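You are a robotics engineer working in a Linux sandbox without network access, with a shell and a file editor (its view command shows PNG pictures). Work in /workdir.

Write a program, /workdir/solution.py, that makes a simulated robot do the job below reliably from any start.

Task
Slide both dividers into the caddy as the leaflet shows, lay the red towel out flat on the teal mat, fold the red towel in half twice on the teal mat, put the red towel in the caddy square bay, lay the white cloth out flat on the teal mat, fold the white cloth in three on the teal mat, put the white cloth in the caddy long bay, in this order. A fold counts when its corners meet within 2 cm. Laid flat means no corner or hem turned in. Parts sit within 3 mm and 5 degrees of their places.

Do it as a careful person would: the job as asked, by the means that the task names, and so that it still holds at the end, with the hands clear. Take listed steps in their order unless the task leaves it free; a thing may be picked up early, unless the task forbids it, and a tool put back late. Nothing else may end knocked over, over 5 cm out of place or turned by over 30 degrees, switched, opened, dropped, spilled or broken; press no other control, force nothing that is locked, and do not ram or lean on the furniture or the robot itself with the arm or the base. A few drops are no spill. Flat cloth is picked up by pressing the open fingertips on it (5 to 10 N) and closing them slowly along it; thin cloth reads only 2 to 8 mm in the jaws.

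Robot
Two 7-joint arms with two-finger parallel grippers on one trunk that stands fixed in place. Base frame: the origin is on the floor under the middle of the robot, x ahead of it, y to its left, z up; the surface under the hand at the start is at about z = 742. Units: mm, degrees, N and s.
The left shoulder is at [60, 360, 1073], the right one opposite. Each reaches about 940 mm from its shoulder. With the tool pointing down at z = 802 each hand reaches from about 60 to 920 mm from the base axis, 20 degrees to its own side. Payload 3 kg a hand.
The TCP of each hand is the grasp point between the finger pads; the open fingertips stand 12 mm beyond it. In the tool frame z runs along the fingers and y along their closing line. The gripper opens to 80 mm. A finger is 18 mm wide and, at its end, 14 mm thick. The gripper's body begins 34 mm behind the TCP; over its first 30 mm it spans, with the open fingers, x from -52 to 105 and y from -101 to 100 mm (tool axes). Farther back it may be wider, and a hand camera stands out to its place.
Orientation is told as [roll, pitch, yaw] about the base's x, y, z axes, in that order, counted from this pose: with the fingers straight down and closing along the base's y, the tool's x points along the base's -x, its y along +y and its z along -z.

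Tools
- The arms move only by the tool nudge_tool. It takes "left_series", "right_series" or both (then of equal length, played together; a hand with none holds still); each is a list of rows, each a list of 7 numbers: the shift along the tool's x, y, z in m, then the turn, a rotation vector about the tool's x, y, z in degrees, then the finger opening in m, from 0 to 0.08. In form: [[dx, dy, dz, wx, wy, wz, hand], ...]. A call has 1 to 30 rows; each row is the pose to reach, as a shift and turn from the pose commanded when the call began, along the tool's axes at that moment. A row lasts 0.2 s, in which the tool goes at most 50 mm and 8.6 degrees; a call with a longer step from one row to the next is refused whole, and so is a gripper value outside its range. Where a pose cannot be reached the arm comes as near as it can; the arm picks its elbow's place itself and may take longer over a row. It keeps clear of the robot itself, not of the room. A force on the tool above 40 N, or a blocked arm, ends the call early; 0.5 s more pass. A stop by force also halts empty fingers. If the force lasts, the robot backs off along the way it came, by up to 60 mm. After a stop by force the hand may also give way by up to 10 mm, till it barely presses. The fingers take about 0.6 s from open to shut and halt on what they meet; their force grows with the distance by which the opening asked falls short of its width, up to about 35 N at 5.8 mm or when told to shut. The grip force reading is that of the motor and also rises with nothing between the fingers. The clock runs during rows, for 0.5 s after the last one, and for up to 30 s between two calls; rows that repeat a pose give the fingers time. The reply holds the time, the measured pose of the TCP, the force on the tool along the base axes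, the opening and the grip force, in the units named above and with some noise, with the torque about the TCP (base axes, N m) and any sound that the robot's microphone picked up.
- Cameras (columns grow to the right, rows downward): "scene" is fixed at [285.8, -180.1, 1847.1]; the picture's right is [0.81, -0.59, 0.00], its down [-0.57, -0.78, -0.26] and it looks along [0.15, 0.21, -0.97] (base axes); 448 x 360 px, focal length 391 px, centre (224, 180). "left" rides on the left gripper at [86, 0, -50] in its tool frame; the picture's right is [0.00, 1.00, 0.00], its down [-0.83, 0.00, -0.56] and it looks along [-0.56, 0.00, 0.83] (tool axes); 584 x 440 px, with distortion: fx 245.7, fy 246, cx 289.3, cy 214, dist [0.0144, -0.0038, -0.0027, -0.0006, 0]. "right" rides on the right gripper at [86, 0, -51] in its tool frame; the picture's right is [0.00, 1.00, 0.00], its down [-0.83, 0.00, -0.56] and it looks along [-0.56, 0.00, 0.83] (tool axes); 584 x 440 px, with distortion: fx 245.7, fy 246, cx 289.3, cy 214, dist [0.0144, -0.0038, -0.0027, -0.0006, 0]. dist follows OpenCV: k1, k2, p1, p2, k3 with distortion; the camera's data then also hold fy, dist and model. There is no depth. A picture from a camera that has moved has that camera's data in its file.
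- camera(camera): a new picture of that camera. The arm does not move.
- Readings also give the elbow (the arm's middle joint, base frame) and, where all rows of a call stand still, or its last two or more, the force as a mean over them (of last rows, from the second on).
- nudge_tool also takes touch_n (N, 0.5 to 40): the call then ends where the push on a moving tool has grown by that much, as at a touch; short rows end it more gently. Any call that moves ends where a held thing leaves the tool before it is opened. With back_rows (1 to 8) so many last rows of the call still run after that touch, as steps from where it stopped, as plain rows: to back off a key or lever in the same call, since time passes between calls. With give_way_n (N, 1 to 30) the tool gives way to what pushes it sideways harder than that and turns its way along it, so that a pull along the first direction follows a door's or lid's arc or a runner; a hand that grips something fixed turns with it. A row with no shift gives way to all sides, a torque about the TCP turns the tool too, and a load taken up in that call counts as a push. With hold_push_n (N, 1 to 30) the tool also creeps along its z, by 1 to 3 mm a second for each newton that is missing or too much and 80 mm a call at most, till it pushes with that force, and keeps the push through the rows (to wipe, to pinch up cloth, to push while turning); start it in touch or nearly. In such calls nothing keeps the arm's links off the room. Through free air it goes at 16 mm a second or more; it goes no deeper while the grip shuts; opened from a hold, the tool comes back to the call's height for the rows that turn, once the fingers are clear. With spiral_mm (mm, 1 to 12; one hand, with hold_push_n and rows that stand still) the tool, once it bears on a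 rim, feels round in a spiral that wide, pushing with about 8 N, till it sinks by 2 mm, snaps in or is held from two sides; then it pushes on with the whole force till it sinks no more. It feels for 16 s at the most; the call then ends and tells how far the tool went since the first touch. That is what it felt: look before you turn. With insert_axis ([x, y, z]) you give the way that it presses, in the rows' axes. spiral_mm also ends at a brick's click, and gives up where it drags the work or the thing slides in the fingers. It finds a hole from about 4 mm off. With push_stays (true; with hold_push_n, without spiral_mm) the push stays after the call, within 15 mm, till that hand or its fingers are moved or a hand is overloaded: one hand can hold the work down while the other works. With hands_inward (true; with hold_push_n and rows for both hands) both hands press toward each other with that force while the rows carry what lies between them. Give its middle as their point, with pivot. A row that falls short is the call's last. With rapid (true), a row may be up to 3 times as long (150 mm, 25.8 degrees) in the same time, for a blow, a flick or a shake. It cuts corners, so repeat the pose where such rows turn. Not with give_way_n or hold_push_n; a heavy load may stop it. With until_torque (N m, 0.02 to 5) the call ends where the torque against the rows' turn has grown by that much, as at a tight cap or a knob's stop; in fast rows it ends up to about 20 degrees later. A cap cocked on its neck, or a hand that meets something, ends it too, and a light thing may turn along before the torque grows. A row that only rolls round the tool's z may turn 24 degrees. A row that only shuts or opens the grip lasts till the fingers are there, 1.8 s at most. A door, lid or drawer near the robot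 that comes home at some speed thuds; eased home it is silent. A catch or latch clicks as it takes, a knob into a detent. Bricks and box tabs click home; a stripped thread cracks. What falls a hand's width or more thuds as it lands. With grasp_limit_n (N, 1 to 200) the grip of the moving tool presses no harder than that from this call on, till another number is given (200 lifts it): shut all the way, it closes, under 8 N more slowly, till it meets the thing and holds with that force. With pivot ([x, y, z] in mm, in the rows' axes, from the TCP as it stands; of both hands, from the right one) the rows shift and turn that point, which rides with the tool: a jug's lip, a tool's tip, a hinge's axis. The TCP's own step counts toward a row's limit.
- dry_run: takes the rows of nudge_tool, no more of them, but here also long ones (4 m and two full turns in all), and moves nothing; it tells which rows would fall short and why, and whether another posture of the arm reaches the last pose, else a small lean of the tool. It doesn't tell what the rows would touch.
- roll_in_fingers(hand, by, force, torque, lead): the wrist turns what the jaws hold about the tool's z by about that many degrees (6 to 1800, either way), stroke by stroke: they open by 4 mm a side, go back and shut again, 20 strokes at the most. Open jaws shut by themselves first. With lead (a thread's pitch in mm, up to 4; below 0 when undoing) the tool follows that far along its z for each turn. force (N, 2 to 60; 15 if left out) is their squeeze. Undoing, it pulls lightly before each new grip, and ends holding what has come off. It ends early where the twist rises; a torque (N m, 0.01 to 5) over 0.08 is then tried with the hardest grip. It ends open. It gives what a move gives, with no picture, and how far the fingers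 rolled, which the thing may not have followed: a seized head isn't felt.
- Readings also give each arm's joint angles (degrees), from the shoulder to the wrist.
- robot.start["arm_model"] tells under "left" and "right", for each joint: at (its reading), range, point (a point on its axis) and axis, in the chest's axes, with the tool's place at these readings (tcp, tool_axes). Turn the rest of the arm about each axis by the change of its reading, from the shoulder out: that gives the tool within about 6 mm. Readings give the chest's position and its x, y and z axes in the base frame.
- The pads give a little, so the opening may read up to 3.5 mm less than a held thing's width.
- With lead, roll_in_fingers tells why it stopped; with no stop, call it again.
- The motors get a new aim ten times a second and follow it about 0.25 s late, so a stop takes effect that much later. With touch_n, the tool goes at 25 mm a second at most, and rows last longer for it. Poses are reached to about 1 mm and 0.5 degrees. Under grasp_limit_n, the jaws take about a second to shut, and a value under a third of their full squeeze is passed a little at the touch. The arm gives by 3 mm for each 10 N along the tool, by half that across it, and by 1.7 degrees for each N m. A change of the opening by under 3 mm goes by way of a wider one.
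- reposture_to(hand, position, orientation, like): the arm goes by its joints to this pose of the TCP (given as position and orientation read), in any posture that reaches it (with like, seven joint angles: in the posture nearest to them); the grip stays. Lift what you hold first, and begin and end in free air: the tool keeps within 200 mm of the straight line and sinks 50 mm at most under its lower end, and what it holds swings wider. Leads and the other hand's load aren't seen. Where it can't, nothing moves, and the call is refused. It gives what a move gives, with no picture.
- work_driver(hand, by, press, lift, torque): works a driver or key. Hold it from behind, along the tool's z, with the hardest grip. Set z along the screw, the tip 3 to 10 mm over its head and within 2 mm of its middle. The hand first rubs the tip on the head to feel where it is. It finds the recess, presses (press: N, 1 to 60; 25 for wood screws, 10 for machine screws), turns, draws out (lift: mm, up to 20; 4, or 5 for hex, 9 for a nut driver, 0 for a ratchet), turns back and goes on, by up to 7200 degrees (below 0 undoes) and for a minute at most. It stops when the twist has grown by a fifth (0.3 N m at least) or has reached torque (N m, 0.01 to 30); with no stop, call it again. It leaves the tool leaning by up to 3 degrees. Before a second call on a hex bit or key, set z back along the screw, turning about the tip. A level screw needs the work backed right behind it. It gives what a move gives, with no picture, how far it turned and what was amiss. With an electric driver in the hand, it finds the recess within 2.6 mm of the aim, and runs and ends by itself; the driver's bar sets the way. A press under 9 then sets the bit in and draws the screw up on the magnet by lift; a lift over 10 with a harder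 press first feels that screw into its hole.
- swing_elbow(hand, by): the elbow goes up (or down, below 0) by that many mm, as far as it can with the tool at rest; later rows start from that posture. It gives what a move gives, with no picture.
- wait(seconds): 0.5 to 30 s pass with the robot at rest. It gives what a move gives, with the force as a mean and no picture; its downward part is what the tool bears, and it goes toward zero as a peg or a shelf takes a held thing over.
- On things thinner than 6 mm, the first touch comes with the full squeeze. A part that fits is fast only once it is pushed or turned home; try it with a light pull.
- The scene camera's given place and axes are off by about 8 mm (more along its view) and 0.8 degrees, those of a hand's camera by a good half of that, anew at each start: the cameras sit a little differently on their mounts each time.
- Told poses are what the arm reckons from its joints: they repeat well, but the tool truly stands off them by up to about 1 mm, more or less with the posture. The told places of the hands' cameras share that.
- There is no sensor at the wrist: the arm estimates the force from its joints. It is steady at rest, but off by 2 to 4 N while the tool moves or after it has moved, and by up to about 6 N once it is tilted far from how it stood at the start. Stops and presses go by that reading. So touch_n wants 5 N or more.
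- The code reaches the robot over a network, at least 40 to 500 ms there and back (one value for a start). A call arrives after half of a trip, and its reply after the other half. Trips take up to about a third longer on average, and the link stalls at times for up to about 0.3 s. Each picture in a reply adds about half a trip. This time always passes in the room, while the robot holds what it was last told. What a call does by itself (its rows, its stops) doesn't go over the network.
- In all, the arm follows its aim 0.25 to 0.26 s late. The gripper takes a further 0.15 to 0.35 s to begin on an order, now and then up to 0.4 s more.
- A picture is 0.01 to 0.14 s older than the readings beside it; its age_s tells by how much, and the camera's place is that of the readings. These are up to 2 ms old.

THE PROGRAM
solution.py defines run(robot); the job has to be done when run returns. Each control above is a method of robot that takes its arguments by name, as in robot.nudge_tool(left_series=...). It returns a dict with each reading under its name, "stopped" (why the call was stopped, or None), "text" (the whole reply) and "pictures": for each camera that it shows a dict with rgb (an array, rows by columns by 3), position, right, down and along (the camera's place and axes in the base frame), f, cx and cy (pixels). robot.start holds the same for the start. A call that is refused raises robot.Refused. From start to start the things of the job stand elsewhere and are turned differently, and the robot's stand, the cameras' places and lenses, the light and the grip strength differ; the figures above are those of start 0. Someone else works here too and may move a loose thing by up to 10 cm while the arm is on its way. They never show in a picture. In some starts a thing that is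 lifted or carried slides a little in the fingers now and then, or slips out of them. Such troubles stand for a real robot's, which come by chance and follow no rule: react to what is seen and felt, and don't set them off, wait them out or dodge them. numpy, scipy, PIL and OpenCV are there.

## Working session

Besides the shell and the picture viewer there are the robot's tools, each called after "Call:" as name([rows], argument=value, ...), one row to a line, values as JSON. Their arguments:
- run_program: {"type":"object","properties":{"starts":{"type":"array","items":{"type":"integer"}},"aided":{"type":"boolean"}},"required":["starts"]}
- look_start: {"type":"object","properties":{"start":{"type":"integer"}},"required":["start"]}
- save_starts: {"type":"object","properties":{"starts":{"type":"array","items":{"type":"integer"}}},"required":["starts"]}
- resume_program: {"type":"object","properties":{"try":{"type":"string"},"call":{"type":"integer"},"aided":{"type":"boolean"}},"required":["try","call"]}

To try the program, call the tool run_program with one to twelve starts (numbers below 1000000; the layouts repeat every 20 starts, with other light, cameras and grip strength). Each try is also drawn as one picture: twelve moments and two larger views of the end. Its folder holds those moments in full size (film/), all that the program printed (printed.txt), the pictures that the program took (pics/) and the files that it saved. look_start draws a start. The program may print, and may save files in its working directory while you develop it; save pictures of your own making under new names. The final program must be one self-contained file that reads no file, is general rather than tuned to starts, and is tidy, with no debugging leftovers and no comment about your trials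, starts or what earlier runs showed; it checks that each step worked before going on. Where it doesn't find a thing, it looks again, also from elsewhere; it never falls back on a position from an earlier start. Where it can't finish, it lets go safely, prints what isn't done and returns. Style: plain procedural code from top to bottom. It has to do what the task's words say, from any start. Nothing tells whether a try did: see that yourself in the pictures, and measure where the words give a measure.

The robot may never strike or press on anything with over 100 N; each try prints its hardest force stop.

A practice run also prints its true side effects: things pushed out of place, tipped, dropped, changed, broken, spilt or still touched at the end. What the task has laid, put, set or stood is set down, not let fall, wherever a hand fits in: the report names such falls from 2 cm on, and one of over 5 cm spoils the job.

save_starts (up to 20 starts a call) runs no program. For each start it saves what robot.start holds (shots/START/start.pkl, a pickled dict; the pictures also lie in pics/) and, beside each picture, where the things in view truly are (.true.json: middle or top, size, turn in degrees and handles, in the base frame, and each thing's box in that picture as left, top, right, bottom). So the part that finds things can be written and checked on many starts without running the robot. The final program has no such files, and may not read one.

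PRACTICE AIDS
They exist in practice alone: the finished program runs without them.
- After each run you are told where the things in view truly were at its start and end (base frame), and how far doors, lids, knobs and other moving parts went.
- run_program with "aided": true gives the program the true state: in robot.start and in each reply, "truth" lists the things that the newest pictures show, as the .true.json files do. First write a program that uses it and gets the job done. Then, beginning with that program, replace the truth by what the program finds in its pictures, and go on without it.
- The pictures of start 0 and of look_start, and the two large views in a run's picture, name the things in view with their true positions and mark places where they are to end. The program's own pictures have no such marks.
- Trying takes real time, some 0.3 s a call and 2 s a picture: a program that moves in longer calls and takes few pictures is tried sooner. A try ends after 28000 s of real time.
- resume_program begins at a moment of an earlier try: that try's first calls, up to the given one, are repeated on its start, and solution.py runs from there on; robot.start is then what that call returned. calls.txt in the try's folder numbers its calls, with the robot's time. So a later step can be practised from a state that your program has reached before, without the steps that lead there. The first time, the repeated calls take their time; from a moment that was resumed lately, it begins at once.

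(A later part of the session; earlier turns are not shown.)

```bash
cd /workdir/dev; cat p40_dividers.py
```

```text
# ---------------------------------------------------------------- the dividers
# A plate is a dict of its middle, its length and its frame: along it, through it, and up its height.

def standing_plate(kind, xy, angle, top):
    return {"middle": at(xy, top - DIVIDER_HEIGHT / 2), "length": DIVIDER_LENGTH[kind],
            "frame": Rotation.from_euler("z", angle, degrees=True).as_matrix()}


def plate_point(plate, along=0.0, through=0.0, up=0.0):
    return plate["middle"] + plate["frame"] @ [along, through, up]


def plate_corners(plate, margin=0.0):
    half = np.array([plate["length"], DIVIDER_THICKNESS, DIVIDER_HEIGHT]) / 2 + margin
    return np.array([plate_point(plate, *(half * signs)) for signs in itertools.product((-1, 1), repeat=3)])


def shifted(plate, change):
    """The plate shifted along and turned about its own axes."""
    return dict(plate, middle=plate_point(plate, *change[:3]),
                frame=plate["frame"] @ Rotation.from_rotvec(change[3:], degrees=True).as_matrix())


def seated_plate(kind):
    """Where the leaflet has this divider."""
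    caddy = STATE["caddy"]
    top = rim_level() - CADDY_HEIGHT + CADDY_WALL + DIVIDER_HEIGHT
    if kind == "long":
        return standing_plate(kind, in_caddy(caddy, 0, LONG_SLOT), caddy["angle"], top)
    left = (LONG_SLOT + DIVIDER_THICKNESS / 2 + CADDY_SIZE / 2 - CADDY_WALL) / 2
    return standing_plate(kind, in_caddy(caddy, SHORT_SLOT, left), caddy["angle"] - 90, top)


def plate_edges(view, plate, reach, lowest):
    """The plate's outline in a picture: for each edge above the lowest level, its ends in the plate's axes and its pixels."""
    half = np.array([plate["length"], DIVIDER_THICKNESS, DIVIDER_HEIGHT]) / 2
    signal = light(view, (0, 0.2, -1))
    near_yellow = ndimage.binary_dilation(colour_mask(view["rgb"], "yellow"), iterations=5).astype(np.float32)
    eye = (view["place"] - plate["middle"]) @ plate["frame"]
    for (a, b, run), sign_a, sign_b in itertools.product(((0, 1, 2), (1, 2, 0)), (-1, 1), (-1, 1)):
        ends = np.zeros((2, 3))
        ends[:, a], ends[:, b], ends[:, run] = sign_a * half[a], sign_b * half[b], (-half[run], half[run])
        ends[:, 2] = np.maximum(ends[:, 2], lowest - plate["middle"][2])
        if (sign_a * eye[a] > half[a]) == (sign_b * eye[b] > half[b]) or (run == 0 and ends[0, 2] != sign_b * half[2]):
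            continue
        start, end = (plate_point(plate, *point) for point in ends)
        pixels = edge_pixels(view, signal, start, end, unit(plate["middle"] - (start + end) / 2), reach, 1.0)
        if len(pixels):
            inward = np.cross(start - view["place"], end - view["place"]) @ (plate["middle"] - view["place"]) > 0
            yield ends if inward else ends[::-1], pixels[sample(near_yellow, pixels[None])[0] > 0.5]


def fit_plate(views, plate, free, reaches, lowest=-math.inf):
    """Fit the plate to its yellow outline, changing only the free ones of its six freedoms and allowing for blur.

    Returns the plate and how many points of the outline agree with it.
    """
    for reach in reaches:
        edges = [(view, *edge) for view in views for edge in plate_edges(view, plate, reach, lowest)]

        def moved(values):
            change = np.zeros(6)
            change[list(free)] = values[1:]
            return shifted(plate, change)

        def errors(values):
            trial = moved(values)
            return np.concatenate([values[:1], values[1:] / 30] + [
                misses(view, pixels, plate_point(trial, *ends[0]), plate_point(trial, *ends[1])) - values[0]
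                for view, ends, pixels in edges])

        best = least_squares(errors, np.zeros(len(free) + 1), loss="cauchy", f_scale=max(0.6, reach / 4), max_nfev=25).x
        agreeing = int(np.sum(np.abs(errors(best)[len(best):]) < 1.0))
        plate = moved(best)
    return plate, agreeing


def spot_divider(view, kind):
    """The two ends of the middle line of the divider's picture, as points at about its height; or None."""
    yellow = (ndimage.binary_closing(colour_mask(view["rgb"], "yellow"), iterations=2) & (view["free"] > 0)).astype(np.uint8)
    if kind == "short":
        cv2.fillConvexPoly(yellow, cv2.convexHull(pixels_of(view, plate_corners(seated_plate("long"), 3)).astype(np.int32)), 0)
    level = STATE["mat"]["z"] + DIVIDER_HEIGHT / 2
    for part in blobs(yellow, 120):
        middle, angle, length, width = box_round(on_plane(view, np.argwhere(part)[:, ::-1], level * UP)[:, :2])
        if 0.75 < length / DIVIDER_LENGTH[kind] < 1.25 and width < 85:
            return np.array([at(middle + way * length / 2 * towards(angle), level) for way in (-1, 1)])
    return None


def sight_divider(kind, views):
    """The divider as it stands or lies, from two views across it; or None."""
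    lines, guesses = [spot_divider(view, kind) for view in views], []
    for line in (line for line in lines if line is not None):
        guesses.append(standing_plate(kind, line.mean(axis=0), heading(line[1] - line[0]), line[0, 2] + DIVIDER_HEIGHT / 2))
    if len(guesses) == 2:
        ends = on_plane(views[0], pixels_of(views[0], lines[0]), views[1]["place"], np.cross(*(lines[1] - views[1]["place"])))
        along = unit(ends[1] - ends[0])
        through = unit(np.cross(UP, along))
        plate = dict(guesses[0], middle=ends.mean(axis=0), frame=np.column_stack([along, through, np.cross(along, through)]))
        guesses += [shifted(plate, [0, 0, 0, roll, 0, 0]) for roll in (0, 90, -45, 45)]
    plate, agreeing = max((fit_plate(views, guess, range(6), (9, 4, 2)) for guess in guesses), key=lambda fit: fit[1], default=(None, 0))
    if plate: log("sighted", plate["middle"], heading(plate["frame"][:, 0]), "up", plate["frame"][:, 2] * 100, agreeing)  #D
    return shifted(plate, [0, 0, 0, 180 * (plate["frame"][2, 2] < 0), 0, 0]) if agreeing >= 140 else None


def find_divider(kind):
    for aside in (130, 70):
        ends = search(lambda view: spot_divider(view, kind), kind + " divider")
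        middle, sideways = ends.mean(axis=0)[:2], across(unit(ends[1] - ends[0]))
        hand = nearer_hand(middle)
        park(other(hand))
        spots = [np.minimum(middle + way * aside * sideways, [640, 500]) for way in (1, -1)]
        plate = sight_divider(kind, [look_down(hand, spot, 350) for spot in spots])
        tshow(kind + " divider")  #D
        if plate is not None:
            return plate
    raise Trouble(f"the {kind} divider was not made out")


def by_its_ribs(view, plate):
    """The long divider, seen edge on, with its frame turned so that its ribs lie as they must in the caddy."""
    plate = fit_plate([view], plate, (0, 1, 5), (8, 3))[0]
    blueness = tints(view["rgb"])[1]
    ways = [shifted(plate, [0, 0, 0, *turn]) for turn in np.vstack([np.zeros(3), 180 * np.eye(3)])]
    ribs = [sample(blueness, pixels_of(view, [[plate_point(way, SHORT_SLOT + along, through, 0)
                                               for along in (-5, -4, 4, 5) for through in (5, 6, 7)]])).mean() for way in ways]
    log("ribs", np.array(ribs) * 10)  #D
    return ways[int(np.argmin(ribs))]


def in_hand(hand, plate):
    return dict(plate, middle=(plate["middle"] - position(hand)) @ axes(hand), frame=axes(hand).T @ plate["frame"])


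def as_gripped(hand, plate):
    """The plate in the hand's axes, squared up and centred as the shut fingers leave it."""
    held = in_hand(hand, plate)
    return dict(held, middle=held["middle"] * [1, 0, 1], frame=np.round(held["frame"]))


def out_of_hand(hand, held):
    return dict(held, middle=position(hand) + axes(hand) @ held["middle"], frame=axes(hand) @ held["frame"])


def hand_for(held, plate, raised=0.0):
    """The waypoint that puts the held plate in the given one's place, or so much above it."""
    pose = plate["frame"] @ held["frame"].T
    return plate["middle"] + raised * UP - pose @ held["middle"], pose


def check_holding(hand):
    if not holding(hand):
        raise Trouble("the divider is not in the fingers")


def tool_axes(camera_side, pointing):
    """Tool axes with the fingers pointing this way and the camera as near as can be to that side."""
    closing = unit(np.cross(pointing, camera_side))
    return np.column_stack([np.cross(closing, unit(pointing)), closing, unit(pointing)])


def not_too_steep(direction, most=24.0):
    """The direction, brought to within that angle of the vertical."""
    lean = min(math.acos(min(unit(direction)[2], 1.0)), math.radians(most))
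    return at(math.sin(lean) * unit(direction[:2]), math.cos(lean))


def pick_up_lying(plate):
    """Grip the lying divider across its breadth, towards one end and with the camera over that end, and lift it."""
    off_middle = min(75.0, plate["length"] / 2 - 24)
    normal = plate["frame"][:, 1] * np.sign(plate["frame"][2, 1])
    options = []
    for hand, way in itertools.product(HANDS, (1, -1)):
        outward = way * plate["frame"][:, 0]
        spot, pose = plate["middle"] + off_middle * outward + (TIP - 3) * normal, tool_axes(outward, -not_too_steep(normal))
        cost = (100 * (hand == "right") + 10 * max(abs(stretch_to(hand, spot) - 560) - 200, 0) + 3 * max(spot[0] - 620, 0)
                + abs(yaw_and_lean(hand, pose)[0] + 60 * SIDE[hand]))
        options.append((cost, hand, spot, pose))
    _, hand, spot, pose = min(options, key=lambda option: option[0])
    park(other(hand))
    swing(hand, spot + 150 * UP, pose)
    go({hand: [(spot + 150 * UP, pose, 80.0), (spot - 24 * pose[:, 2],)]}, rest=1)
    move({hand: (spot + 4 * pose[:, 2],)}, step=3.0, touch_n=6)
    set_grip({hand: 0.0}, 2)
    show("across", [hand])  #D
    if not 40 < opening(hand) < 58:
        set_grip({hand: 80.0})
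        raise Trouble("the lying divider was not caught")
    held = in_hand(hand, plate)
    go({hand: (position(hand) + 110 * UP,)}, step=15.0)
    return hand, dict(held, middle=np.array([held["middle"][0], 0.0, TIP - 2.5]), frame=np.round(held["frame"]))


def take_lying(kind, plate):
    """Pick up a lying divider and pass it to the other hand, which takes it by its upper edge; returns that hand and its hold."""
    giver, held = pick_up_lying(plate)
    taker, middle = other(giver), at(on_mat(-5, -20), STATE["mat"]["z"] + 190)
    normal, rising = unit([0, SIDE[giver], 1]), unit([0, -SIDE[giver], 1])
    first = 1 if axes(giver)[0, 0] > 0 else -1
    for way in (first, -first):
        outward, level = np.array([way, 0.0, 0.0]), tool_axes([way, 0, 0], -UP)
        go({giver: [(middle - pose @ held["middle"], pose) for pose in (level, tool_axes(outward, -normal))]}, step=24.0, rest=1)
        check_holding(giver)
        plate = out_of_hand(giver, held)
        if kind == "short":
            plate = shifted(plate, [0, 0, 0, 180 * (plate["frame"][:, 2] @ rising < 0), 0, 0])
            break
        pose = tool_axes([-1, 0, 0], -rising)
        swing(taker, plate["middle"] + 230 * rising + [130, 0, 0], pose)
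        go({taker: (plate["middle"] + 230 * rising + [130, 0, 0], pose, 80.0)}, rest=1)
        plate = by_its_ribs(look(taker), plate)
        if plate["frame"][:, 2] @ rising > 0:
            break
        park(taker)
    spot, pose = plate["middle"] - abs(held["middle"][0]) * outward + (DIVIDER_HEIGHT / 2 - 11) * rising, tool_axes(-outward, -rising)
    swing(taker, spot + 130 * rising, pose)
    go({taker: [(spot + 130 * rising, pose, 36.0), (spot + 50 * rising,)]}, rest=1)
    if move({taker: (spot,)}, step=10.0, rest=1):
        raise Trouble("the hands met as they passed the divider on")
    set_grip({taker: 0.0}, 2)
    show("passed"); tshow(kind + " divider")  #D
    check_holding(taker)
    held = as_gripped(taker, plate)
    set_grip({giver: 72.0})
    go({giver: (position(giver) + 110 * normal,)}, step=20.0)
    park(giver)
    go({taker: (middle - 30 * UP, tool_axes(-outward, -UP))}, step=24.0)
    return taker, held


def take_standing(hand, plate, goal):
    """Grip the standing plate by its upper edge, at a spot that the hand can also bring to the goal, and lift it."""
    options = []
    for along, way in itertools.product(np.arange(-plate["length"] / 2 + 42, plate["length"] / 2 - 41, 7.0), (1, -1)):
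        if plate["length"] > 200 and abs(along - SHORT_SLOT) < 24:
            continue
        yaws = [wrapped(heading(-way * each["frame"][:, 0]), -70 * SIDE[hand]) for each in (plate, goal)]
        stretch = max(stretch_to(hand, plate_point(each, along)) for each in (plate, goal))
        options.append((abs(along) + 10 * max(stretch - REACH + 14, 0) + sum(abs(yaw + 40 * SIDE[hand]) for yaw in yaws), along, way))
    _, along, way = min(options)
    spot, rising = plate_point(plate, along, 0, DIVIDER_HEIGHT / 2 - 11), plate["frame"][:, 2]
    rising = not_too_steep(rising) if rising[2] < 0.99 else UP
    go({hand: (spot + 70 * rising, tool_axes(way * plate["frame"][:, 0], -rising), 24.0)})
    if move({hand: (spot,)}, step=14.0, rest=1):
        raise Trouble("the fingers met something over the divider")
    set_grip({hand: 0.0}, 2)
    check_holding(hand)
    held = as_gripped(hand, plate)
    go({hand: (spot + 70 * UP,)}, step=15.0)
    return held


def look_along(hand, held):
    """Measure the caddy across the plate with the holding hand's camera, first setting that by the plate, which runs midway between the fingers."""
    view = look(hand)
    half = np.array([[0.0, DIVIDER_THICKNESS / 2, 0.0], [0.0, -DIVIDER_THICKNESS / 2, 0.0]]) @ axes(hand).T
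    plate = out_of_hand(hand, held)
    middle = (position(hand) - plate["middle"]) @ plate["frame"][:, 0]
    run = np.sign(axes(hand)[:, 0] @ plate["frame"][:, 0])
    start, end = (plate_point(plate, middle + run * reach, 0, DIVIDER_HEIGHT / 2) for reach in (30, 70))
    flanks = [edge_pixels(view, light(view, (0, 0.2, -1)), start + side, end + side, -unit(side), 12, 1.0) for side in half]
    if min(len(flank) for flank in flanks) >= 15:
        offset = np.mean([np.median((on_plane(view, flank, start, plate["frame"][:, 2]) - start) @ axes(hand)[:, 1]) for flank in flanks])
        log("through", offset * 10, [len(flank) for flank in flanks])  #D
        if abs(offset) < 3:
            STATE["mount"][hand] = STATE["mount"][hand] + offset * np.array([-1.15, 0, 0, 0, 0.22, 0])
            view = mounted(view, STATE["mount"][hand])
    caddy = fit_caddy(view, STATE["caddy"], unit(plate["frame"][:2, 1]))
    log("along", caddy and (caddy["middle"].round(2).tolist(), round(float(caddy["angle"]), 2)))  #D
    STATE["caddy"] = caddy or STATE["caddy"]
    return caddy is not None


def look_from_side(hand, held):
    """Measure with the other hand's camera, against the caddy, how far along, how high and how level the plate is held."""
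    plate = out_of_hand(hand, held)
    sideways = plate["frame"][:, 1] * -SIDE[hand] * np.sign(plate["frame"][1, 1])
    go({other(hand): (*camera_pose(plate["middle"] + 320 * sideways + 200 * UP, heading(-sideways), -24.0), 80.0)}, rest=1)
    view = look(other(hand))
    yellow = ndimage.binary_opening(colour_mask(view["rgb"], "yellow"))
    points = (on_plane(view, np.argwhere(yellow)[:, ::-1], plate["middle"], sideways) - plate["middle"]) @ plate["frame"]
    points = points[(np.abs(points[:, 0]) < plate["length"] / 2 + 30) & (np.abs(points[:, 2]) < 40 + 0.2 * np.abs(points[:, 0]))]
    if len(points) < 400:
        raise Trouble("the divider was not seen in the fingers")
    middle, angle, _, _ = box_round(points[:, [0, 2]])
    plate, agreeing = max((fit_plate([view], guess, (0, 1, 2, 4), (7, 3, 2))
                           for guess in (plate, shifted(plate, [middle[0], 0, middle[1], 0, -angle, 0]))), key=lambda fit: fit[1])
    caddy = fit_caddy(view, STATE["caddy"], towards(STATE["caddy"]["angle"]))
    if agreeing < 60 or caddy is None:
        raise Trouble("the divider was not made out over the caddy")
    plate["middle"] = plate["middle"] - at(caddy["middle"] - STATE["caddy"]["middle"], 0)
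    sight = plate["middle"] - view["place"]
    plate["middle"] = plate["middle"] + sight * ((position(hand) - plate["middle"]) @ sideways) / (sight @ sideways)
    new = in_hand(hand, plate)
    log("side", agreeing, "caddy err", caddy["middle"] - STATE["caddy"]["middle"], "d", new["middle"] - held["middle"], Rotation.from_matrix(new["frame"] @ held["frame"].T).as_rotvec(degrees=True), "now", out_of_hand(hand, new)["middle"])  #D
    change = (new["middle"] - held["middle"]) * [1, 0, 1]
    trust = 0.5 if held["length"] < 200 and np.linalg.norm(change) < 3 else 1.0
    return dict(new, middle=held["middle"] + trust * change)


def aim_divider(hand, kind, held):
    """Bring the held divider over the caddy, measure both, and bring it over its slots."""
    clear, caddy = CADDY_HEIGHT + 38, STATE["caddy"]
    lengthwise = standing_plate(kind, in_caddy(caddy, 0, LONG_SLOT if kind == "long" else 62.0), caddy["angle"], rim_level() + 14)
    if kind == "short" and abs(yaw_and_lean(hand, hand_for(held, seated_plate(kind))[1])[0] + 90 * SIDE[hand]) > 90:
        held = shifted(held, [0, 0, 0, 0, 0, 180])
    if kind == "short" and hand_for(held, lengthwise)[1][0, 0] > 0:
        lengthwise = shifted(lengthwise, [0, 0, 0, 0, 0, 180])
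    hover, pose = hand_for(held, lengthwise, clear)
    go({hand: [(at(position(hand), hover[2]),), (hover, pose)]}, step=30.0, rest=1)
    check_holding(hand)
    if not look_along(hand, held):
        raise Trouble("the caddy is not where it was")
    held = look_from_side(hand, held)
    tshow(kind + " divider")  #D
    if kind == "short":
        park(other(hand))
    go({hand: hand_for(held, seated_plate(kind), clear)}, step=30.0, rest=1)
    check_holding(hand)
    if kind == "short":
        look_along(hand, held)
    return held


def plate_width(view):
    """How broad the held plate shows to its own hand's camera, which changes at once if it shifts in the fingers."""
    return colour_mask(view["rgb"], "yellow")[60:160, 200:380].sum() / 100


def slide_in(hand, kind, held):
    """Lower the held divider into its slots, one end first, aiming afresh and a little to one side whenever it catches."""
    depth = CADDY_HEIGHT - CADDY_WALL
    for along, through, turn in ((0, 0, 0), (0, 0, 0), (0, 0.8, 0.25), (0, -0.8, -0.25), (1.5, -0.8, 0.25), (-1.5, 0.8, -0.25)):
        try:
            held = aim_divider(hand, kind, held)
        except Trouble as trouble:
            log("TROUBLE aim", trouble); show()  #D
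            check_holding(hand)
            print(f"{kind} divider: {trouble}")
            find_caddy()
            continue
        goal = shifted(seated_plate(kind), [along, through, 0, 0, 0, turn])
        if kind == "long":
            far = np.sign(held["middle"] @ held["frame"][:, 0])
            steps = [(shifted(goal, [far * lead, 0, 0, 0, 3 * far, 0]), depth + rise) for lead, rise in ((-1.5, 12), (-1.5, -3), (1, -3))]
        else:
            steps = [(shifted(goal, [lead, 0, 0, 0, 0, 0]), depth + rise) for lead, rise in ((-2.5, 18), (-2.5, 6), (0, 4))]
        go({hand: hand_for(held, steps[0][0], steps[0][1] + 8)}, step=15.0)
        settle(hand, *hand_for(held, *steps[0]))
        show("settled", [hand]); log("want", hand_for(held, *steps[0])[0])  #D
        before = plate_width(look(hand))
        tshow(kind + " divider")  #D
        why = move({hand: [hand_for(held, *step) for step in steps[1:] + [(goal, depth - 16)]]}, step=3.0, touch_n=10)
        after = plate_width(look(hand))
        show("entered", [hand]); log("width", before, after); tshow(kind + " divider")  #D
        check_holding(hand)
        if why or abs(after - before) > max(0.11 * before, 2.0):
            continue
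        for _ in range(2):
            move({hand: hand_for(held, goal, -6.0)}, step=5.0, touch_n=10)
            show("bottom", [hand]); tshow(kind + " divider")  #D
            if out_of_hand(hand, held)["middle"][2] - goal["middle"][2] < 6:
                return
    raise Trouble(f"the {kind} divider does not go into its slots")


def end_rises(hand, kind):
    """How far the divider's upper edge stands above its place near its two ends, seen slantwise."""
    goal = seated_plate(kind)
    sideways = goal["frame"][:2, 1] * np.sign((SHOULDER[hand] - goal["middle"][:2]) @ goal["frame"][:2, 1])
    spot = at(goal["middle"][:2] + 190 * sideways, goal["middle"][2] + 230)
    go({hand: [(at(position(hand), max(position(hand)[2], spot[2] - 120)),), (*camera_pose(spot, heading(-sideways), 0.0), 80.0)]}, rest=1)
    rises = rises_in(look(hand), kind)
    log("seated?", rises); tshow(kind + " divider")  #D
    return rises


def rises_in(view, kind):
    goal, heights = seated_plate(kind), np.arange(-20, 45, 0.5)
    behind = -np.sign((view["place"] - goal["middle"]) @ goal["frame"][:, 1]) * DIVIDER_THICKNESS / 2
    yellow = colour_mask(view["rgb"], "yellow").astype(np.float32)
    rises = []
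    for end in (-1, 1):
        grid = [[plate_point(goal, end * (goal["length"] / 2 - inset), behind, DIVIDER_HEIGHT / 2 + height) for inset in (26, 32, 38)]
                for height in heights]
        rises.append(max(heights[sample(yellow, pixels_of(view, grid)).mean(axis=1) > 0.4], default=heights[0]))
    return np.array(rises)


def press_home(hand, kind, end):
    """Press the divider down near one end with the shut fingertips."""
    goal = seated_plate(kind)
    spot = plate_point(goal, end * (goal["length"] / 2 - 45), 0, DIVIDER_HEIGHT / 2 + TIP)
    hand = hand if stretch_to(hand, spot) < REACH - 14 else other(hand)
    park(other(hand))
    go({hand: [(spot + 120 * UP, turned(easy_yaw(hand, goal["frame"][:2, 0])), 0.0), (spot + 36 * UP,)]}, rest=1)
    move({hand: (spot - 3 * UP,)}, step=4.0, touch_n=12)
    park(hand)


def take_divider(kind):
    """Find the divider and get it into a hand by its upper edge; returns that hand and its hold."""
    plate = find_divider(kind)
    if plate["frame"][2, 2] < 0.7:
        return take_lying(kind, plate)
    hand = "left" if stretch_to("left", plate["middle"]) < REACH - 10 else "right"
    park(other(hand))
    if kind == "long":
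        plate = by_its_ribs(look_down(hand, plate["middle"][:2], 300), plate)
        if plate["frame"][2, 2] < 0:
            raise Trouble("the long divider stands upside down")
    return hand, take_standing(hand, plate, seated_plate(kind))


def fit_divider(kind):
    """Slide the divider into its slots and see that it sits there."""
    for _ in range(4):
        try:
            hand, held = take_divider(kind)
            slide_in(hand, kind, held)
            set_grip({hand: 20.0})
            go({hand: (position(hand) + 60 * UP,)})
            park(other(hand))
            rises = end_rises(hand, kind)
            if rises.max() > 6 and rises.min() > -10:
                press_home(hand, kind, 2 * int(np.argmax(rises)) - 1)
                rises = end_rises(hand, kind)
            if -10 < rises.min() and rises.max() < 8:
                return
        except Trouble as trouble:
            print(f"{kind} divider: {trouble}")
            log("TROUBLE", trouble); show(); tshow(kind + " divider"); tshow("caddy")  #D
            let_go()
    raise Trouble(f"the {kind} divider is not in its place")
```

```bash
cd /workdir/dev; cat p50_cloth_seeing.py; sed -n 1,330p p60_cloth.py
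```

```text
# ---------------------------------------------------------------- seeing cloth

def white_mask(chart):
    """What is pale and colourless on the bench, leaving out the caddy and whatever stands behind the mat."""
    grey = colour_mask(chart["rgb"], "grey")
    parts = blobs(ndimage.binary_opening(~grey & chart["seen"] & (chart["rgb"].sum(axis=-1) > 90), iterations=3), 3000)
    if not parts:
        return np.zeros_like(grey)
    coloured, bench = np.any(parts, axis=0), np.zeros(grey.shape, np.uint8)
    cv2.fillConvexPoly(bench, cv2.convexHull(np.argwhere(coloured)[:, ::-1].astype(np.int32)), 1)
    size = CADDY_SIZE + 6
    for box in (box_corners(STATE["caddy"]["middle"], STATE["caddy"]["angle"], size, size, 0),
                box_corners(on_mat(MAT_SIZE[0] / 2 + 208, 0), mat_heading(), 400, MAT_SIZE[1], 0)):
        cv2.fillConvexPoly(bench, np.int32((box[:, :2] - chart["origin"]) / chart["grain"])[:, ::-1], 0)
    return grey & (bench > 0) & (chart["rgb"][..., 1] > 0.7 * np.median(chart["rgb"][coloured, 1]))


def spot_cloth(views, colour):
    """The cloth's outline and shading, and whether all of it shows; glare, which moves from view to view, drops out."""
    middle = np.mean([view["place"] for view in views], axis=0)
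    charts = [plan(view, STATE["mat"]["z"] + 2, middle, 380) for view in views]
    chart, seen = charts[0], np.all([chart["seen"] for chart in charts], axis=0)
    masks = [colour_mask(chart["rgb"], "red") if colour == "red" else white_mask(chart) for chart in charts]
    mask = ndimage.binary_opening(np.all(masks, axis=0) & seen, iterations=2)
    hidden = ~ndimage.binary_erosion(seen, iterations=3)
    shade = np.log(cv2.GaussianBlur(chart["rgb"].sum(axis=2), (0, 0), 1.0) + 20)
    found = []
    for part in blobs(mask, 6000)[:4]:
        part = cv2.morphologyEx(part.astype(np.uint8), cv2.MORPH_CLOSE, cv2.getStructuringElement(cv2.MORPH_ELLIPSE, (17, 17))) > 0
        border = resampled(outline(chart, part))
        inner = ndimage.binary_erosion(ndimage.binary_fill_holes(part), iterations=5)
        if box_round(border)[2] < 1.55 * CLOTH_SIDE and box_round(border)[3] > 45:
            found.append(dict(box_of(border), border=border, whole=not (part & hidden).any(),
                              points=chart["origin"] + np.argwhere(inner), shades=shade[inner]))
    return max(found, key=lambda cloth: cloth["whole"], default=None)


def see_cloth(colour, near):
    """Look down on the cloth, which is thought to lie near this point."""
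    for _ in range(4):
        hand = "left" if near[1] > -170 else "right"
        park(other(hand))
        asides = (80, -80) if colour == "white" and np.abs(from_mat(near)).max() > 70 else (0,)
        found = spot_cloth([look_down(hand, np.minimum(near + [0, aside], [620, 440]), 380) for aside in asides], colour)
        cloth = found or search(lambda view: spot_cloth([view], colour), CLOTH_NAME[colour])
        if found and cloth["whole"] and np.linalg.norm(cloth["middle"] - near) < 110:
            return cloth
        near = cloth["middle"]
    raise Trouble(f"the {CLOTH_NAME[colour]} is not seen whole")


def box_of(border):
    """The least rectangle round an outline, and how far its worst corner is from the outline."""
    middle, angle, length, width = box_round(border)
    gaps = [np.linalg.norm(border - corner[:2], axis=1).min() for corner in box_corners(middle, angle, length, width, 0)]
    return {"middle": middle, "angle": angle, "length": length, "width": width, "gap": max(gaps),
            "area": cv2.contourArea(border.astype(np.float32))}


def unevenness(cloth, point, radius):
    """How much the cloth's shading varies round a point: about 0 where it lies smooth, 1 or more at a fold."""
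    shades = cloth["shades"][np.linalg.norm(cloth["points"] - point, axis=1) < radius]
    return math.log((shades.std() + 0.004) / 0.016) if len(shades) > 20 else 2.0


def resampled(border, spacing=1.0):
    """A closed line, smoothed and with evenly spaced points."""
    border = ndimage.gaussian_filter1d(border.astype(float), 1.2, axis=0, mode="wrap")
    loop = np.vstack([border, border[:1]])
    run = np.concatenate([[0.0], np.cumsum(np.linalg.norm(np.diff(loop, axis=0), axis=1))])
    marks = np.arange(0, run[-1], spacing)
    return np.column_stack([np.interp(marks, run, loop[:, k]) for k in (0, 1)])


def corners_of(cloth):
    """The tips of an outline, in order round it, each with the two edges that leave it and a mark for how like a true corner it is."""
    border, count = cloth["border"], len(cloth["border"])
    ahead, behind = np.roll(border, -14, axis=0) - border, border - np.roll(border, 14, axis=0)
    bend = np.degrees(np.arctan2(behind[:, 0] * ahead[:, 1] - behind[:, 1] * ahead[:, 0], np.sum(ahead * behind, axis=1)))
    corners = []
    for k in np.flatnonzero((bend > 42) & (bend == ndimage.maximum_filter1d(bend, 25, mode="wrap"))):
        edges, waviness = [], 0.0
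        for way in (1, -1):
            points = border[(k + way * np.arange(4, 30)) % count]
            direction = np.linalg.svd(points - points.mean(axis=0), full_matrices=False)[2][0]
            direction *= np.sign(direction @ (points[-1] - points[0]))
            edges.append((points.mean(axis=0), direction))
            waviness += np.std((points - points.mean(axis=0)) @ across(direction))
        angle = (heading(edges[1][1]) - heading(edges[0][1])) % 360
        tip, bluntness = border[k], 10.0
        if 30 < angle < 140:
            meeting = edges[0][0] + edges[0][1] * np.linalg.solve(np.column_stack([edges[0][1], -edges[1][1]]), edges[1][0] - edges[0][0])[0]
            bluntness = np.linalg.norm(meeting - tip)
            tip = meeting if bluntness < 4 else tip
        flaw = abs(angle - 88) / 18 + waviness / 2 + max(bluntness - 2, 0) / 6 + 1.4 * unevenness(cloth, tip, 22)
        corners.append({"tip": tip, "index": k, "angle": angle, "inward": towards(heading(edges[0][1]) + angle / 2), "flaw": flaw})
    return corners


# ---------------------------------------------------------------- handling cloth
# A grip is a dict of the tool's axes and of where the TCP stands with the fingers open (start) and shut (end).
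TUNE = dict(push=9, rounds=7, bite=(34, 28, 46, 32), hover=(2, 3.0, 4.0, 6.0), extra=0, most=7.0, roll=(2.4, 2.9, 2.0, 3.0), prefer=0, drop=40,
            hshare=0.45, hturn=-4, zover=-8, stowh=24, zshare=0.345, shots=0, good=0.92, wide=56.0, fall=1, plain=1, shake=0, cbite=26.0, fall2=0,
            send=4, depth=18.0, skew=45.0, dig=2.0, way2="over", tilt=12, foldh=22, over=4, rlean=-8, llean=-19, rin=9.0, rgrip="scoop", lgrip="straddle", rbite=26.0, lbite=30.0, back=0)
SLANT = -30.0                      # the doubled towel lies at this angle, so that the hands can stand side by side for both folds


def over_mat(xy, height):
    """The place for the TCP that has the fingertips this high over the mat's level."""
    return at(xy, STATE["mat"]["z"] + TIP + height)


def from_mat(xy):
    """How far ahead of the mat's middle and how far left of it a point is."""
    return (xy - on_mat(0, 0)) @ np.column_stack([towards(mat_heading()), across(towards(mat_heading()))])


def work_place():
    """The middle of a cloth that is laid out: a little to the left, which keeps the right hand off the caddy."""
    return on_mat(-18, 16)


def easy_yaw(hand, closing):
    """The yaw, easiest on the wrist, that has the fingers close along this direction."""
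    return wrapped(heading(closing) + 90, -45 * SIDE[hand], 180)


def upright(hand, yaw, gap=CLOTH_SIDE):
    """Tool axes for work on the mat: the camera lifted a little, or the right hand leaning away where the left one is close."""
    leans = (-5, 0, 0, 8) if hand == "left" else (-16, -13, -13, 7)
    return turned(yaw, np.interp(gap, (96, 106, 135, 200), leans))


def leaning(pose, way, angle):
    """The tool axes with the hand leant over towards this direction."""
    return Rotation.from_rotvec(angle * at(across(way), 0), degrees=True).as_matrix() @ pose


def on_cloth(border, points):
    return all(cv2.pointPolygonTest(border.astype(np.float32), tuple(point), False) > 0 for point in points)


def surface_grip(border, tip, closing, wide=44.0):
    """A pinch of the top layer, as near to a tip of the outline as both open fingertips stand on the cloth; or None."""
    feet = np.array([a * (wide / 2 + 13) * closing + b * 10 * across(closing) for a in (-1, 1) for b in (-1, 1)])
    shifts = np.array(list(itertools.product(np.arange(-66, 67, 3.0), repeat=2)))
    for shift in shifts[np.argsort(np.linalg.norm(shifts, axis=1))]:
        if on_cloth(border, tip + shift + feet):
            return {"start": tip + shift, "end": tip + shift, "wide": wide, "bite": 32.0}
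    return None


def edge_grip(border, point, inward, yaw, layers=1, breadth=8.0):
    """A pinch of all layers at the edge near a point: one fingertip holds the cloth down, the other sweeps the edge up to it."""
    bite, lead = TUNE["bite"][layers - 1], 13.0
    offsets = (border - point) @ np.column_stack([inward, across(inward)])
    lanes = [offsets[(np.abs(offsets[:, 1] - lane) < 1.5) & (np.abs(offsets[:, 0]) < 40), 0] for lane in (-breadth, 0, breadth)]
    if not all(len(lane) for lane in lanes):
        return None
    edge = [lane.min() for lane in lanes]
    pad = point + (np.median(edge) + bite) * inward
    wide = min(bite + lead + np.median(edge) - min(edge), 78.0)
    if not on_cloth(border, [pad + a * inward + b * across(inward) for a in (0, 12) for b in (-breadth, breadth)]):
        return None
    start = pad - wide / 2 * inward
    return {"start": start, "end": pad + 2 * inward, "wide": wide, "bite": bite, "pad": pad,
            "pose": leaning(turned(yaw), inward, -TUNE["roll"][layers - 1])}


def scoop_grip(edge, inward, pose, bite, hover, lead=12.0):
    """A pinch of all layers: one fingertip hovers just over the cloth while the other scrapes along the mat and sweeps the edge up to it."""
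    rows = []
    for share in np.linspace(0, 1, int((lead + bite + TUNE["extra"]) / 3.5) + 1):
        outer, inner = share * (lead + bite) - lead, bite + TUNE["extra"] * (1 - share)
        lean = min(math.degrees(math.asin(hover / (inner - outer + 14))), TUNE["most"])
        rows.append((edge + (inner + outer) / 2 * inward, leaning(pose, inward, -lean), inner - outer))
    return {"start": rows[0][0], "end": rows[-1][0], "wide": rows[0][2], "bite": bite, "pose": rows[0][1], "rows": rows, "pad": 0}


def corner_grip(hand, border, tip, inward, turn, layers=1):
    """An edge pinch as near to a corner as there is room for the fingertips and, if it can be, for the hand; or None."""
    sideways = -SIDE[hand] * across(towards(turn))
    grips = [grip for inset in range(16, 40, 2)
             if (grip := edge_grip(border, tip + inset * sideways, inward, turn - 90 * SIDE[hand], layers))]
    return max(grips, key=lambda grip: in_reach(hand, grip), default=None)


def edge_point(border, through, outward, breadth=4.0):
    """Where a line through a point leaves the outline, in this direction."""
    offsets = (border - through) @ np.column_stack([outward, across(outward)])
    lane = offsets[np.abs(offsets[:, 1]) < breadth, 0]
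    if not len(lane):
        raise Trouble("the cloth has an odd shape")
    return through + lane.max() * outward


def hover_over(grips):
    """Bring the open hands over their grips from outside, leant away from a near shoulder so that no elbow swings aside."""
    hovers = {}
    for hand, grip in grips.items():
        between = grip["start"] - (grips[other(hand)]["start"] if len(grips) == 2 else position(other(hand))[:2])
        spot = grip["start"] + unit(between) * max(210 - np.linalg.norm(between), 0) / 2
        lean = np.interp(stretch_to(hand, spot), (350, 450), (22, 0))
        hovers[hand] = [(over_mat(xy, height), leaning(grip["pose"], unit(spot - SHOULDER[hand]), share * lean), grip["wide"])
                        for xy, height, share in ((spot, 150, 1.0), (spot, 90, 0.9), (grip["start"], 36, 0.2))]
    lift_clear(grips)
    for hand, points in hovers.items():
        swing(hand, *points[0][:2])
    go({hand: points[:2] for hand, points in hovers.items()})
    go({hand: points[2] for hand, points in hovers.items()}, step=25.0, rest=1)


def press_through(rows, push, **options):
    """Keep the fingertips pressed on the cloth through these rows of (point, axes, opening), going on after a stop."""
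    for _ in range(5):
        why = play({hand: [(at(xy, position(hand)[2]), pose, grip) for xy, pose, grip in each[:1] * 5 + each]
                    for hand, each in rows.items()}, hold_push_n=push, **options)
        if not why:
            return
        show("JOLT", list(rows))  #D
        row = re.search(r"row (\d+)", why)
        done = max(int(row.group(1)) - 7, 0) if row else 0
        rows = {hand: each[min(done, len(each) - 1):] for hand, each in rows.items()}
        push = max(push - 1.0, 6.0)


def touch_down(grips):
    move({hand: (over_mat(grip["start"], 7), grip["pose"]) for hand, grip in grips.items()}, step=5.0, touch_n=12)


def squeeze(grips):
    """From just over the cloth, press the open fingertips on it, close them slowly along it, and raise it a little."""
    if all(grip.get("plain") for grip in grips.values()):
        why = play({hand: [(over_mat(grip["start"], height), grip["pose"], 80.0) for height in (4, 2, 1, 0, -1)]
                    + [(over_mat(xy, -1.3), pose, width) for xy, pose, width in grip["rows"] + grip["rows"][-1:] * 2] for hand, grip in grips.items()})
        if why: show("JOLT plain", list(grips))  #D
    else:
        press_through({hand: grip["rows"] + grip["rows"][-1:] * 2 if "rows" in grip else closing_rows(grip) for hand, grip in grips.items()}, TUNE["push"])
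    set_grip({hand: 0.0 for hand in grips})
    show("pinched", list(grips))  #D
    if TUNE["shots"]: [shot(h, "t_%04d_%s0" % (STATE["reading"]["time"], h[0])) for h in grips]; tshow(STATE["cloth"], "hang")  #D
    move({hand: (position(hand) + 10 * UP, None, 0.0) for hand in grips}, step=4.0, rest=2)
    log("raised", *[opening(hand) for hand in grips], "edge" if all("pad" in g for g in grips.values()) else "face")  #D


def pinch(grips, tries=3):
    """Take hold of the cloth by these grips; an empty hand tries again."""
    hover_over(grips)
    empty = grips
    for _ in range(tries):
        touch_down(empty)
        squeeze(empty)
        empty = {hand: grip for hand, grip in empty.items() if not holding(hand)}
        if not empty:
            return
        move({hand: (over_mat(grip["start"], 24), None, grip["wide"]) for hand, grip in empty.items()}, step=10.0, rest=3)
    release(grips)
    raise Trouble("the fingers did not catch the cloth")


def carry(goals, step=24.0, rest=0):
    """Move with cloth in the fingers."""
    why = move(goals, step, rest)
    if not all(holding(hand) for hand in goals):
        raise Trouble("the cloth slipped out of the fingers")
    if why:
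        raise Trouble(why)


def release(hands, wide=28.0):
    """Open the fingers and draw them back out of the cloth."""
    set_grip({hand: wide for hand in hands})
    move({hand: (position(hand) - 75 * axes(hand)[:, 2],) for hand in hands}, step=16.0)


def drop_edge(hands, way, wide=56.0):
    """Let a trailed edge fall forward: the leading finger opens away from it while the other stays."""
    play({hand: [(position(hand) + at(share * wide / 2 * way, 0), axes(hand), wide) for share in (0, 0.1, 0.3, 0.55, 0.8, 0.95)]
          for hand in hands})


def side_by_side(middle, gap, height, turn):
    """Waypoints for both hands, this far apart about a point, with their cameras outward."""
    return {hand: (over_mat(middle + SIDE[hand] * gap / 2 * across(towards(turn)), height), upright(hand, turn - 90 * SIDE[hand], gap))
            for hand in HANDS}


def together(*steps):
    return {hand: [step[hand] for step in steps] for hand in HANDS}


def hands_gap():
    return np.linalg.norm(position("left") - position("right"))


def drag(hand, grip, end, height):
    """Pinch the cloth and trail it straight to a point."""
    park(other(hand))
    pinch({hand: grip})
    way = unit(end - grip["end"])
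    carry({hand: [(over_mat(grip["end"] + 12 * way, height),), (over_mat(end - 12 * way, height),), (over_mat(end, 10),)]}, rest=1)
    release([hand], 44.0)


def pinch_pair(grips):
    """Make two edge pinches side by side; where they lie close, the left hand goes first and leans away."""
    between = grips["left"]["end"] - grips["right"]["end"]
    if np.linalg.norm(between) > 165:
        pinch(grips)
        return
    first = "left"
    park(other(first))
    pinch({first: grips[first]})
    pose = turned(yaw_and_lean(first, grips[first]["pose"])[0], -18)
    carry({first: (at(grips[first]["end"] + 2 * SIDE[first] * unit(between), STATE["mat"]["z"] + 12) - TIP * pose[:, 2], pose)}, step=8.0)
    pinch({other(first): grips[other(first)]})


def shake():
    """Shake out the hanging cloth."""
    play({hand: [(position(hand) + rise * UP, axes(hand), 0.0) for rise in (60, -10, 90, -10, 90, -10, 0, 0)] for hand in HANDS}, rapid=True)


def lay_out(hem):
    """Lift the cloth by the two corners of a hem, draw the hem straight, and trail the cloth onto the mat."""
    turn, grips = hem["turn"], hem["grips"]
    (pinch_pair if hem["by edge"] else pinch)(grips)
    way = -towards(mat_heading()) * np.sign(hem["inward"] @ towards(turn))
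    end = work_place() + (CLOTH_SIDE / 2 - grips["left"]["bite"] + 4) * way + 14 * towards(mat_heading())
    if not hem["by edge"]:
        end = end + 35 * across(towards(mat_heading()))
    start, gap = end - 228 * way, hands_gap()
    held = (position("left") + position("right"))[:2] / 2
    lifted, wider = held + 55 * hem["inward"], max(gap, 150.0)
    centred = on_mat(from_mat(lifted)[0], from_mat(start)[1])
    carry(together(side_by_side(held + 35 * hem["inward"], gap, 55, turn), side_by_side(lifted, gap, 130, turn)), step=30.0)
    for middle, height, share in (((lifted + centred) / 2, 200, 0.4), (centred, 240, 0.8), ((centred + start) / 2, 260, 1.0), (start, 260, 1.0)):
        raise_elbow("left", 45)
        carry(side_by_side(middle, wider, height, turn + (mat_heading() - turn) * share), step=30.0)
    raise_elbow("left")
    move(side_by_side(start, CLOTH_SIDE - 18, 260, mat_heading()), step=4.0, touch_n=6)
    gap = hands_gap() - 7
    log("gap", gap)  #D
    carry(side_by_side(start, gap, 260, mat_heading()))
    shake()
    low = TUNE["drop"] if hem["by edge"] else 6
    steps = [(-226, 232), (-25, max(low, 44)), (6, max(low, 24)), (2, low)]
    carry(together(*[side_by_side(end + ahead * way, gap, height, mat_heading()) for ahead, height in steps]), step=22.0, rest=1)
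    if hem["by edge"]:
        drop_edge(HANDS, way)
    else:
        set_grip({hand: 10.0 for hand in HANDS}, 2)
        press_through({hand: [(position(hand)[:2] + 24 * share * way, axes(hand), 10 + 44 * share) for share in [*np.linspace(0, 1, 9), 1, 1]]
                       for hand in HANDS}, 5.0)
    release(HANDS, 56.0)
    return way


def draw_smooth(cloth, way):
    """Press on the two corners on this side and slide the cloth a little that way, which unrolls a hem tucked under at the other."""
    corners, (ahead, left) = square_corners(cloth), cloth_axes(cloth)
    grips = {hand: dict(face_grip(corners[np.sign(way @ ahead), SIDE[hand]] - 36 * way - 30 * SIDE[hand] * left,
                                  upright(hand, heading(ahead) - 90 * SIDE[hand])), wide=6.0) for hand in HANDS}
    hover_over(grips)
    touch_down(grips)
    press_through({hand: [(grip["start"] + share * (32 * way + 2 * SIDE[hand] * left), grip["pose"], 6.0) for share in np.linspace(0, 1, 9)]
                   for hand, grip in grips.items()}, 6.0)
    lift_clear(HANDS)
    return cloth["middle"] + 28 * way


def in_reach(hand, grip):
    """Whether the hand can make this grip, with its body clear of the dividers and of what stands behind the mat."""
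    dividers = [plate_point(plate, along, 0, DIVIDER_HEIGHT / 2) for plate in map(seated_plate, DIVIDER_LENGTH)
                for along in np.linspace(-plate["length"] / 2, plate["length"] / 2, 25)]
    x, y, z = ((dividers - over_mat(grip["start"], 0)) @ grip["pose"]).T
    touching = (z < -31) & (x > -54) & (x < 108) & (np.abs(y) < np.where(x < 36, 104, 45))
    ahead, left = from_mat(grip["start"])
    behind = max(from_mat((over_mat(grip["start"], 0) + grip["pose"] @ [x, y, 0])[:2])[0] for x in (-40, 40) for y in (-100, 100))
    return (stretch_to(hand, grip["start"]) < REACH - 10 and not touching.any() and ahead > -175
            and behind < (236 if left < 290 else 280))


def grips_for(border, ends, inward, turn):
    """Grips for the two corners of a hem: at the edge where both hands have room to stand upright, else on the cloth's face."""
    yaws = {hand: turn - 90 * SIDE[hand] for hand in HANDS}
    grips = {hand: corner_grip(hand, border, ends[hand]["tip"], inward, turn) for hand in HANDS}
    if all(grips.values()) and np.linalg.norm(grips["left"]["end"] - grips["right"]["end"]) > 118:
        return grips, True
    grips = {hand: surface_grip(border, ends[hand]["tip"], inward) for hand in HANDS}
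    gap = np.linalg.norm(grips["left"]["end"] - grips["right"]["end"]) if all(grips.values()) else 0.0
    if gap < 100:
        return None, False
    return {hand: dict(grips[hand], pose=upright(hand, yaws[hand], gap)) for hand in HANDS}, False


def best_hem(cloth, trailed):
    """The two corners most likely to be the ends of one hem that both hands can take, with a mark for how doubtful that is.

    trailed is the direction in which the cloth was last drawn; the hem that came last then is the likeliest to be clean.
    """
    border, hems = cloth["border"], []
    for first, second in itertools.permutations(corners_of(cloth), 2):
        chord = second["tip"] - first["tip"]
        length, inward = np.linalg.norm(chord), across(unit(chord))
        turn = wrapped(heading(chord) - 90, 10, 180)
        if not 0.48 * CLOTH_SIDE < length < 1.06 * CLOTH_SIDE or not -48 < turn < 68:
            continue
        between = np.roll(border, -first["index"], axis=0)[:(second["index"] - first["index"]) % len(border)]
        bulge = (between - first["tip"]) @ inward
        doubt = (first["flaw"] + second["flaw"] + abs(length - CLOTH_SIDE + 10) / 30 + max(-bulge.min() - 4, 0) / 10
                 + max(bulge.max() - 12, 0) / 20 + abs(turn) / 60 - inward @ trailed)
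        if doubt > 16:
            continue
        ends = dict(zip(HANDS, sorted((first, second), key=lambda corner: -corner["tip"] @ across(towards(turn)))))
        grips, by_edge = grips_for(border, ends, inward, turn)
        if grips:
            doubt += sum(max(np.linalg.norm(grips[hand]["end"] - ends[hand]["tip"]) - 42, 0) for hand in HANDS) / 15
            doubt += 2.5 * (cloth["area"] > 0.7 * CLOTH_SIDE ** 2 and inward @ towards(mat_heading()) > 0)
            hems.append({"grips": grips, "by edge": by_edge, "ends": ends, "turn": turn, "inward": inward, "doubt": doubt})
    return min(hems, key=lambda hem: hem["doubt"], default=None)


def haul(cloth, hem):
    """Slide the whole cloth, with this hem trailing, to where both hands reach its corners; returns its new middle."""
    shifts = [(length + 2 * abs(angle), length, towards(heading(hem["inward"]) + angle + TUNE["hturn"]))
              for length in range(0, 260, 10) for angle in range(-180, 180, 10)]
```

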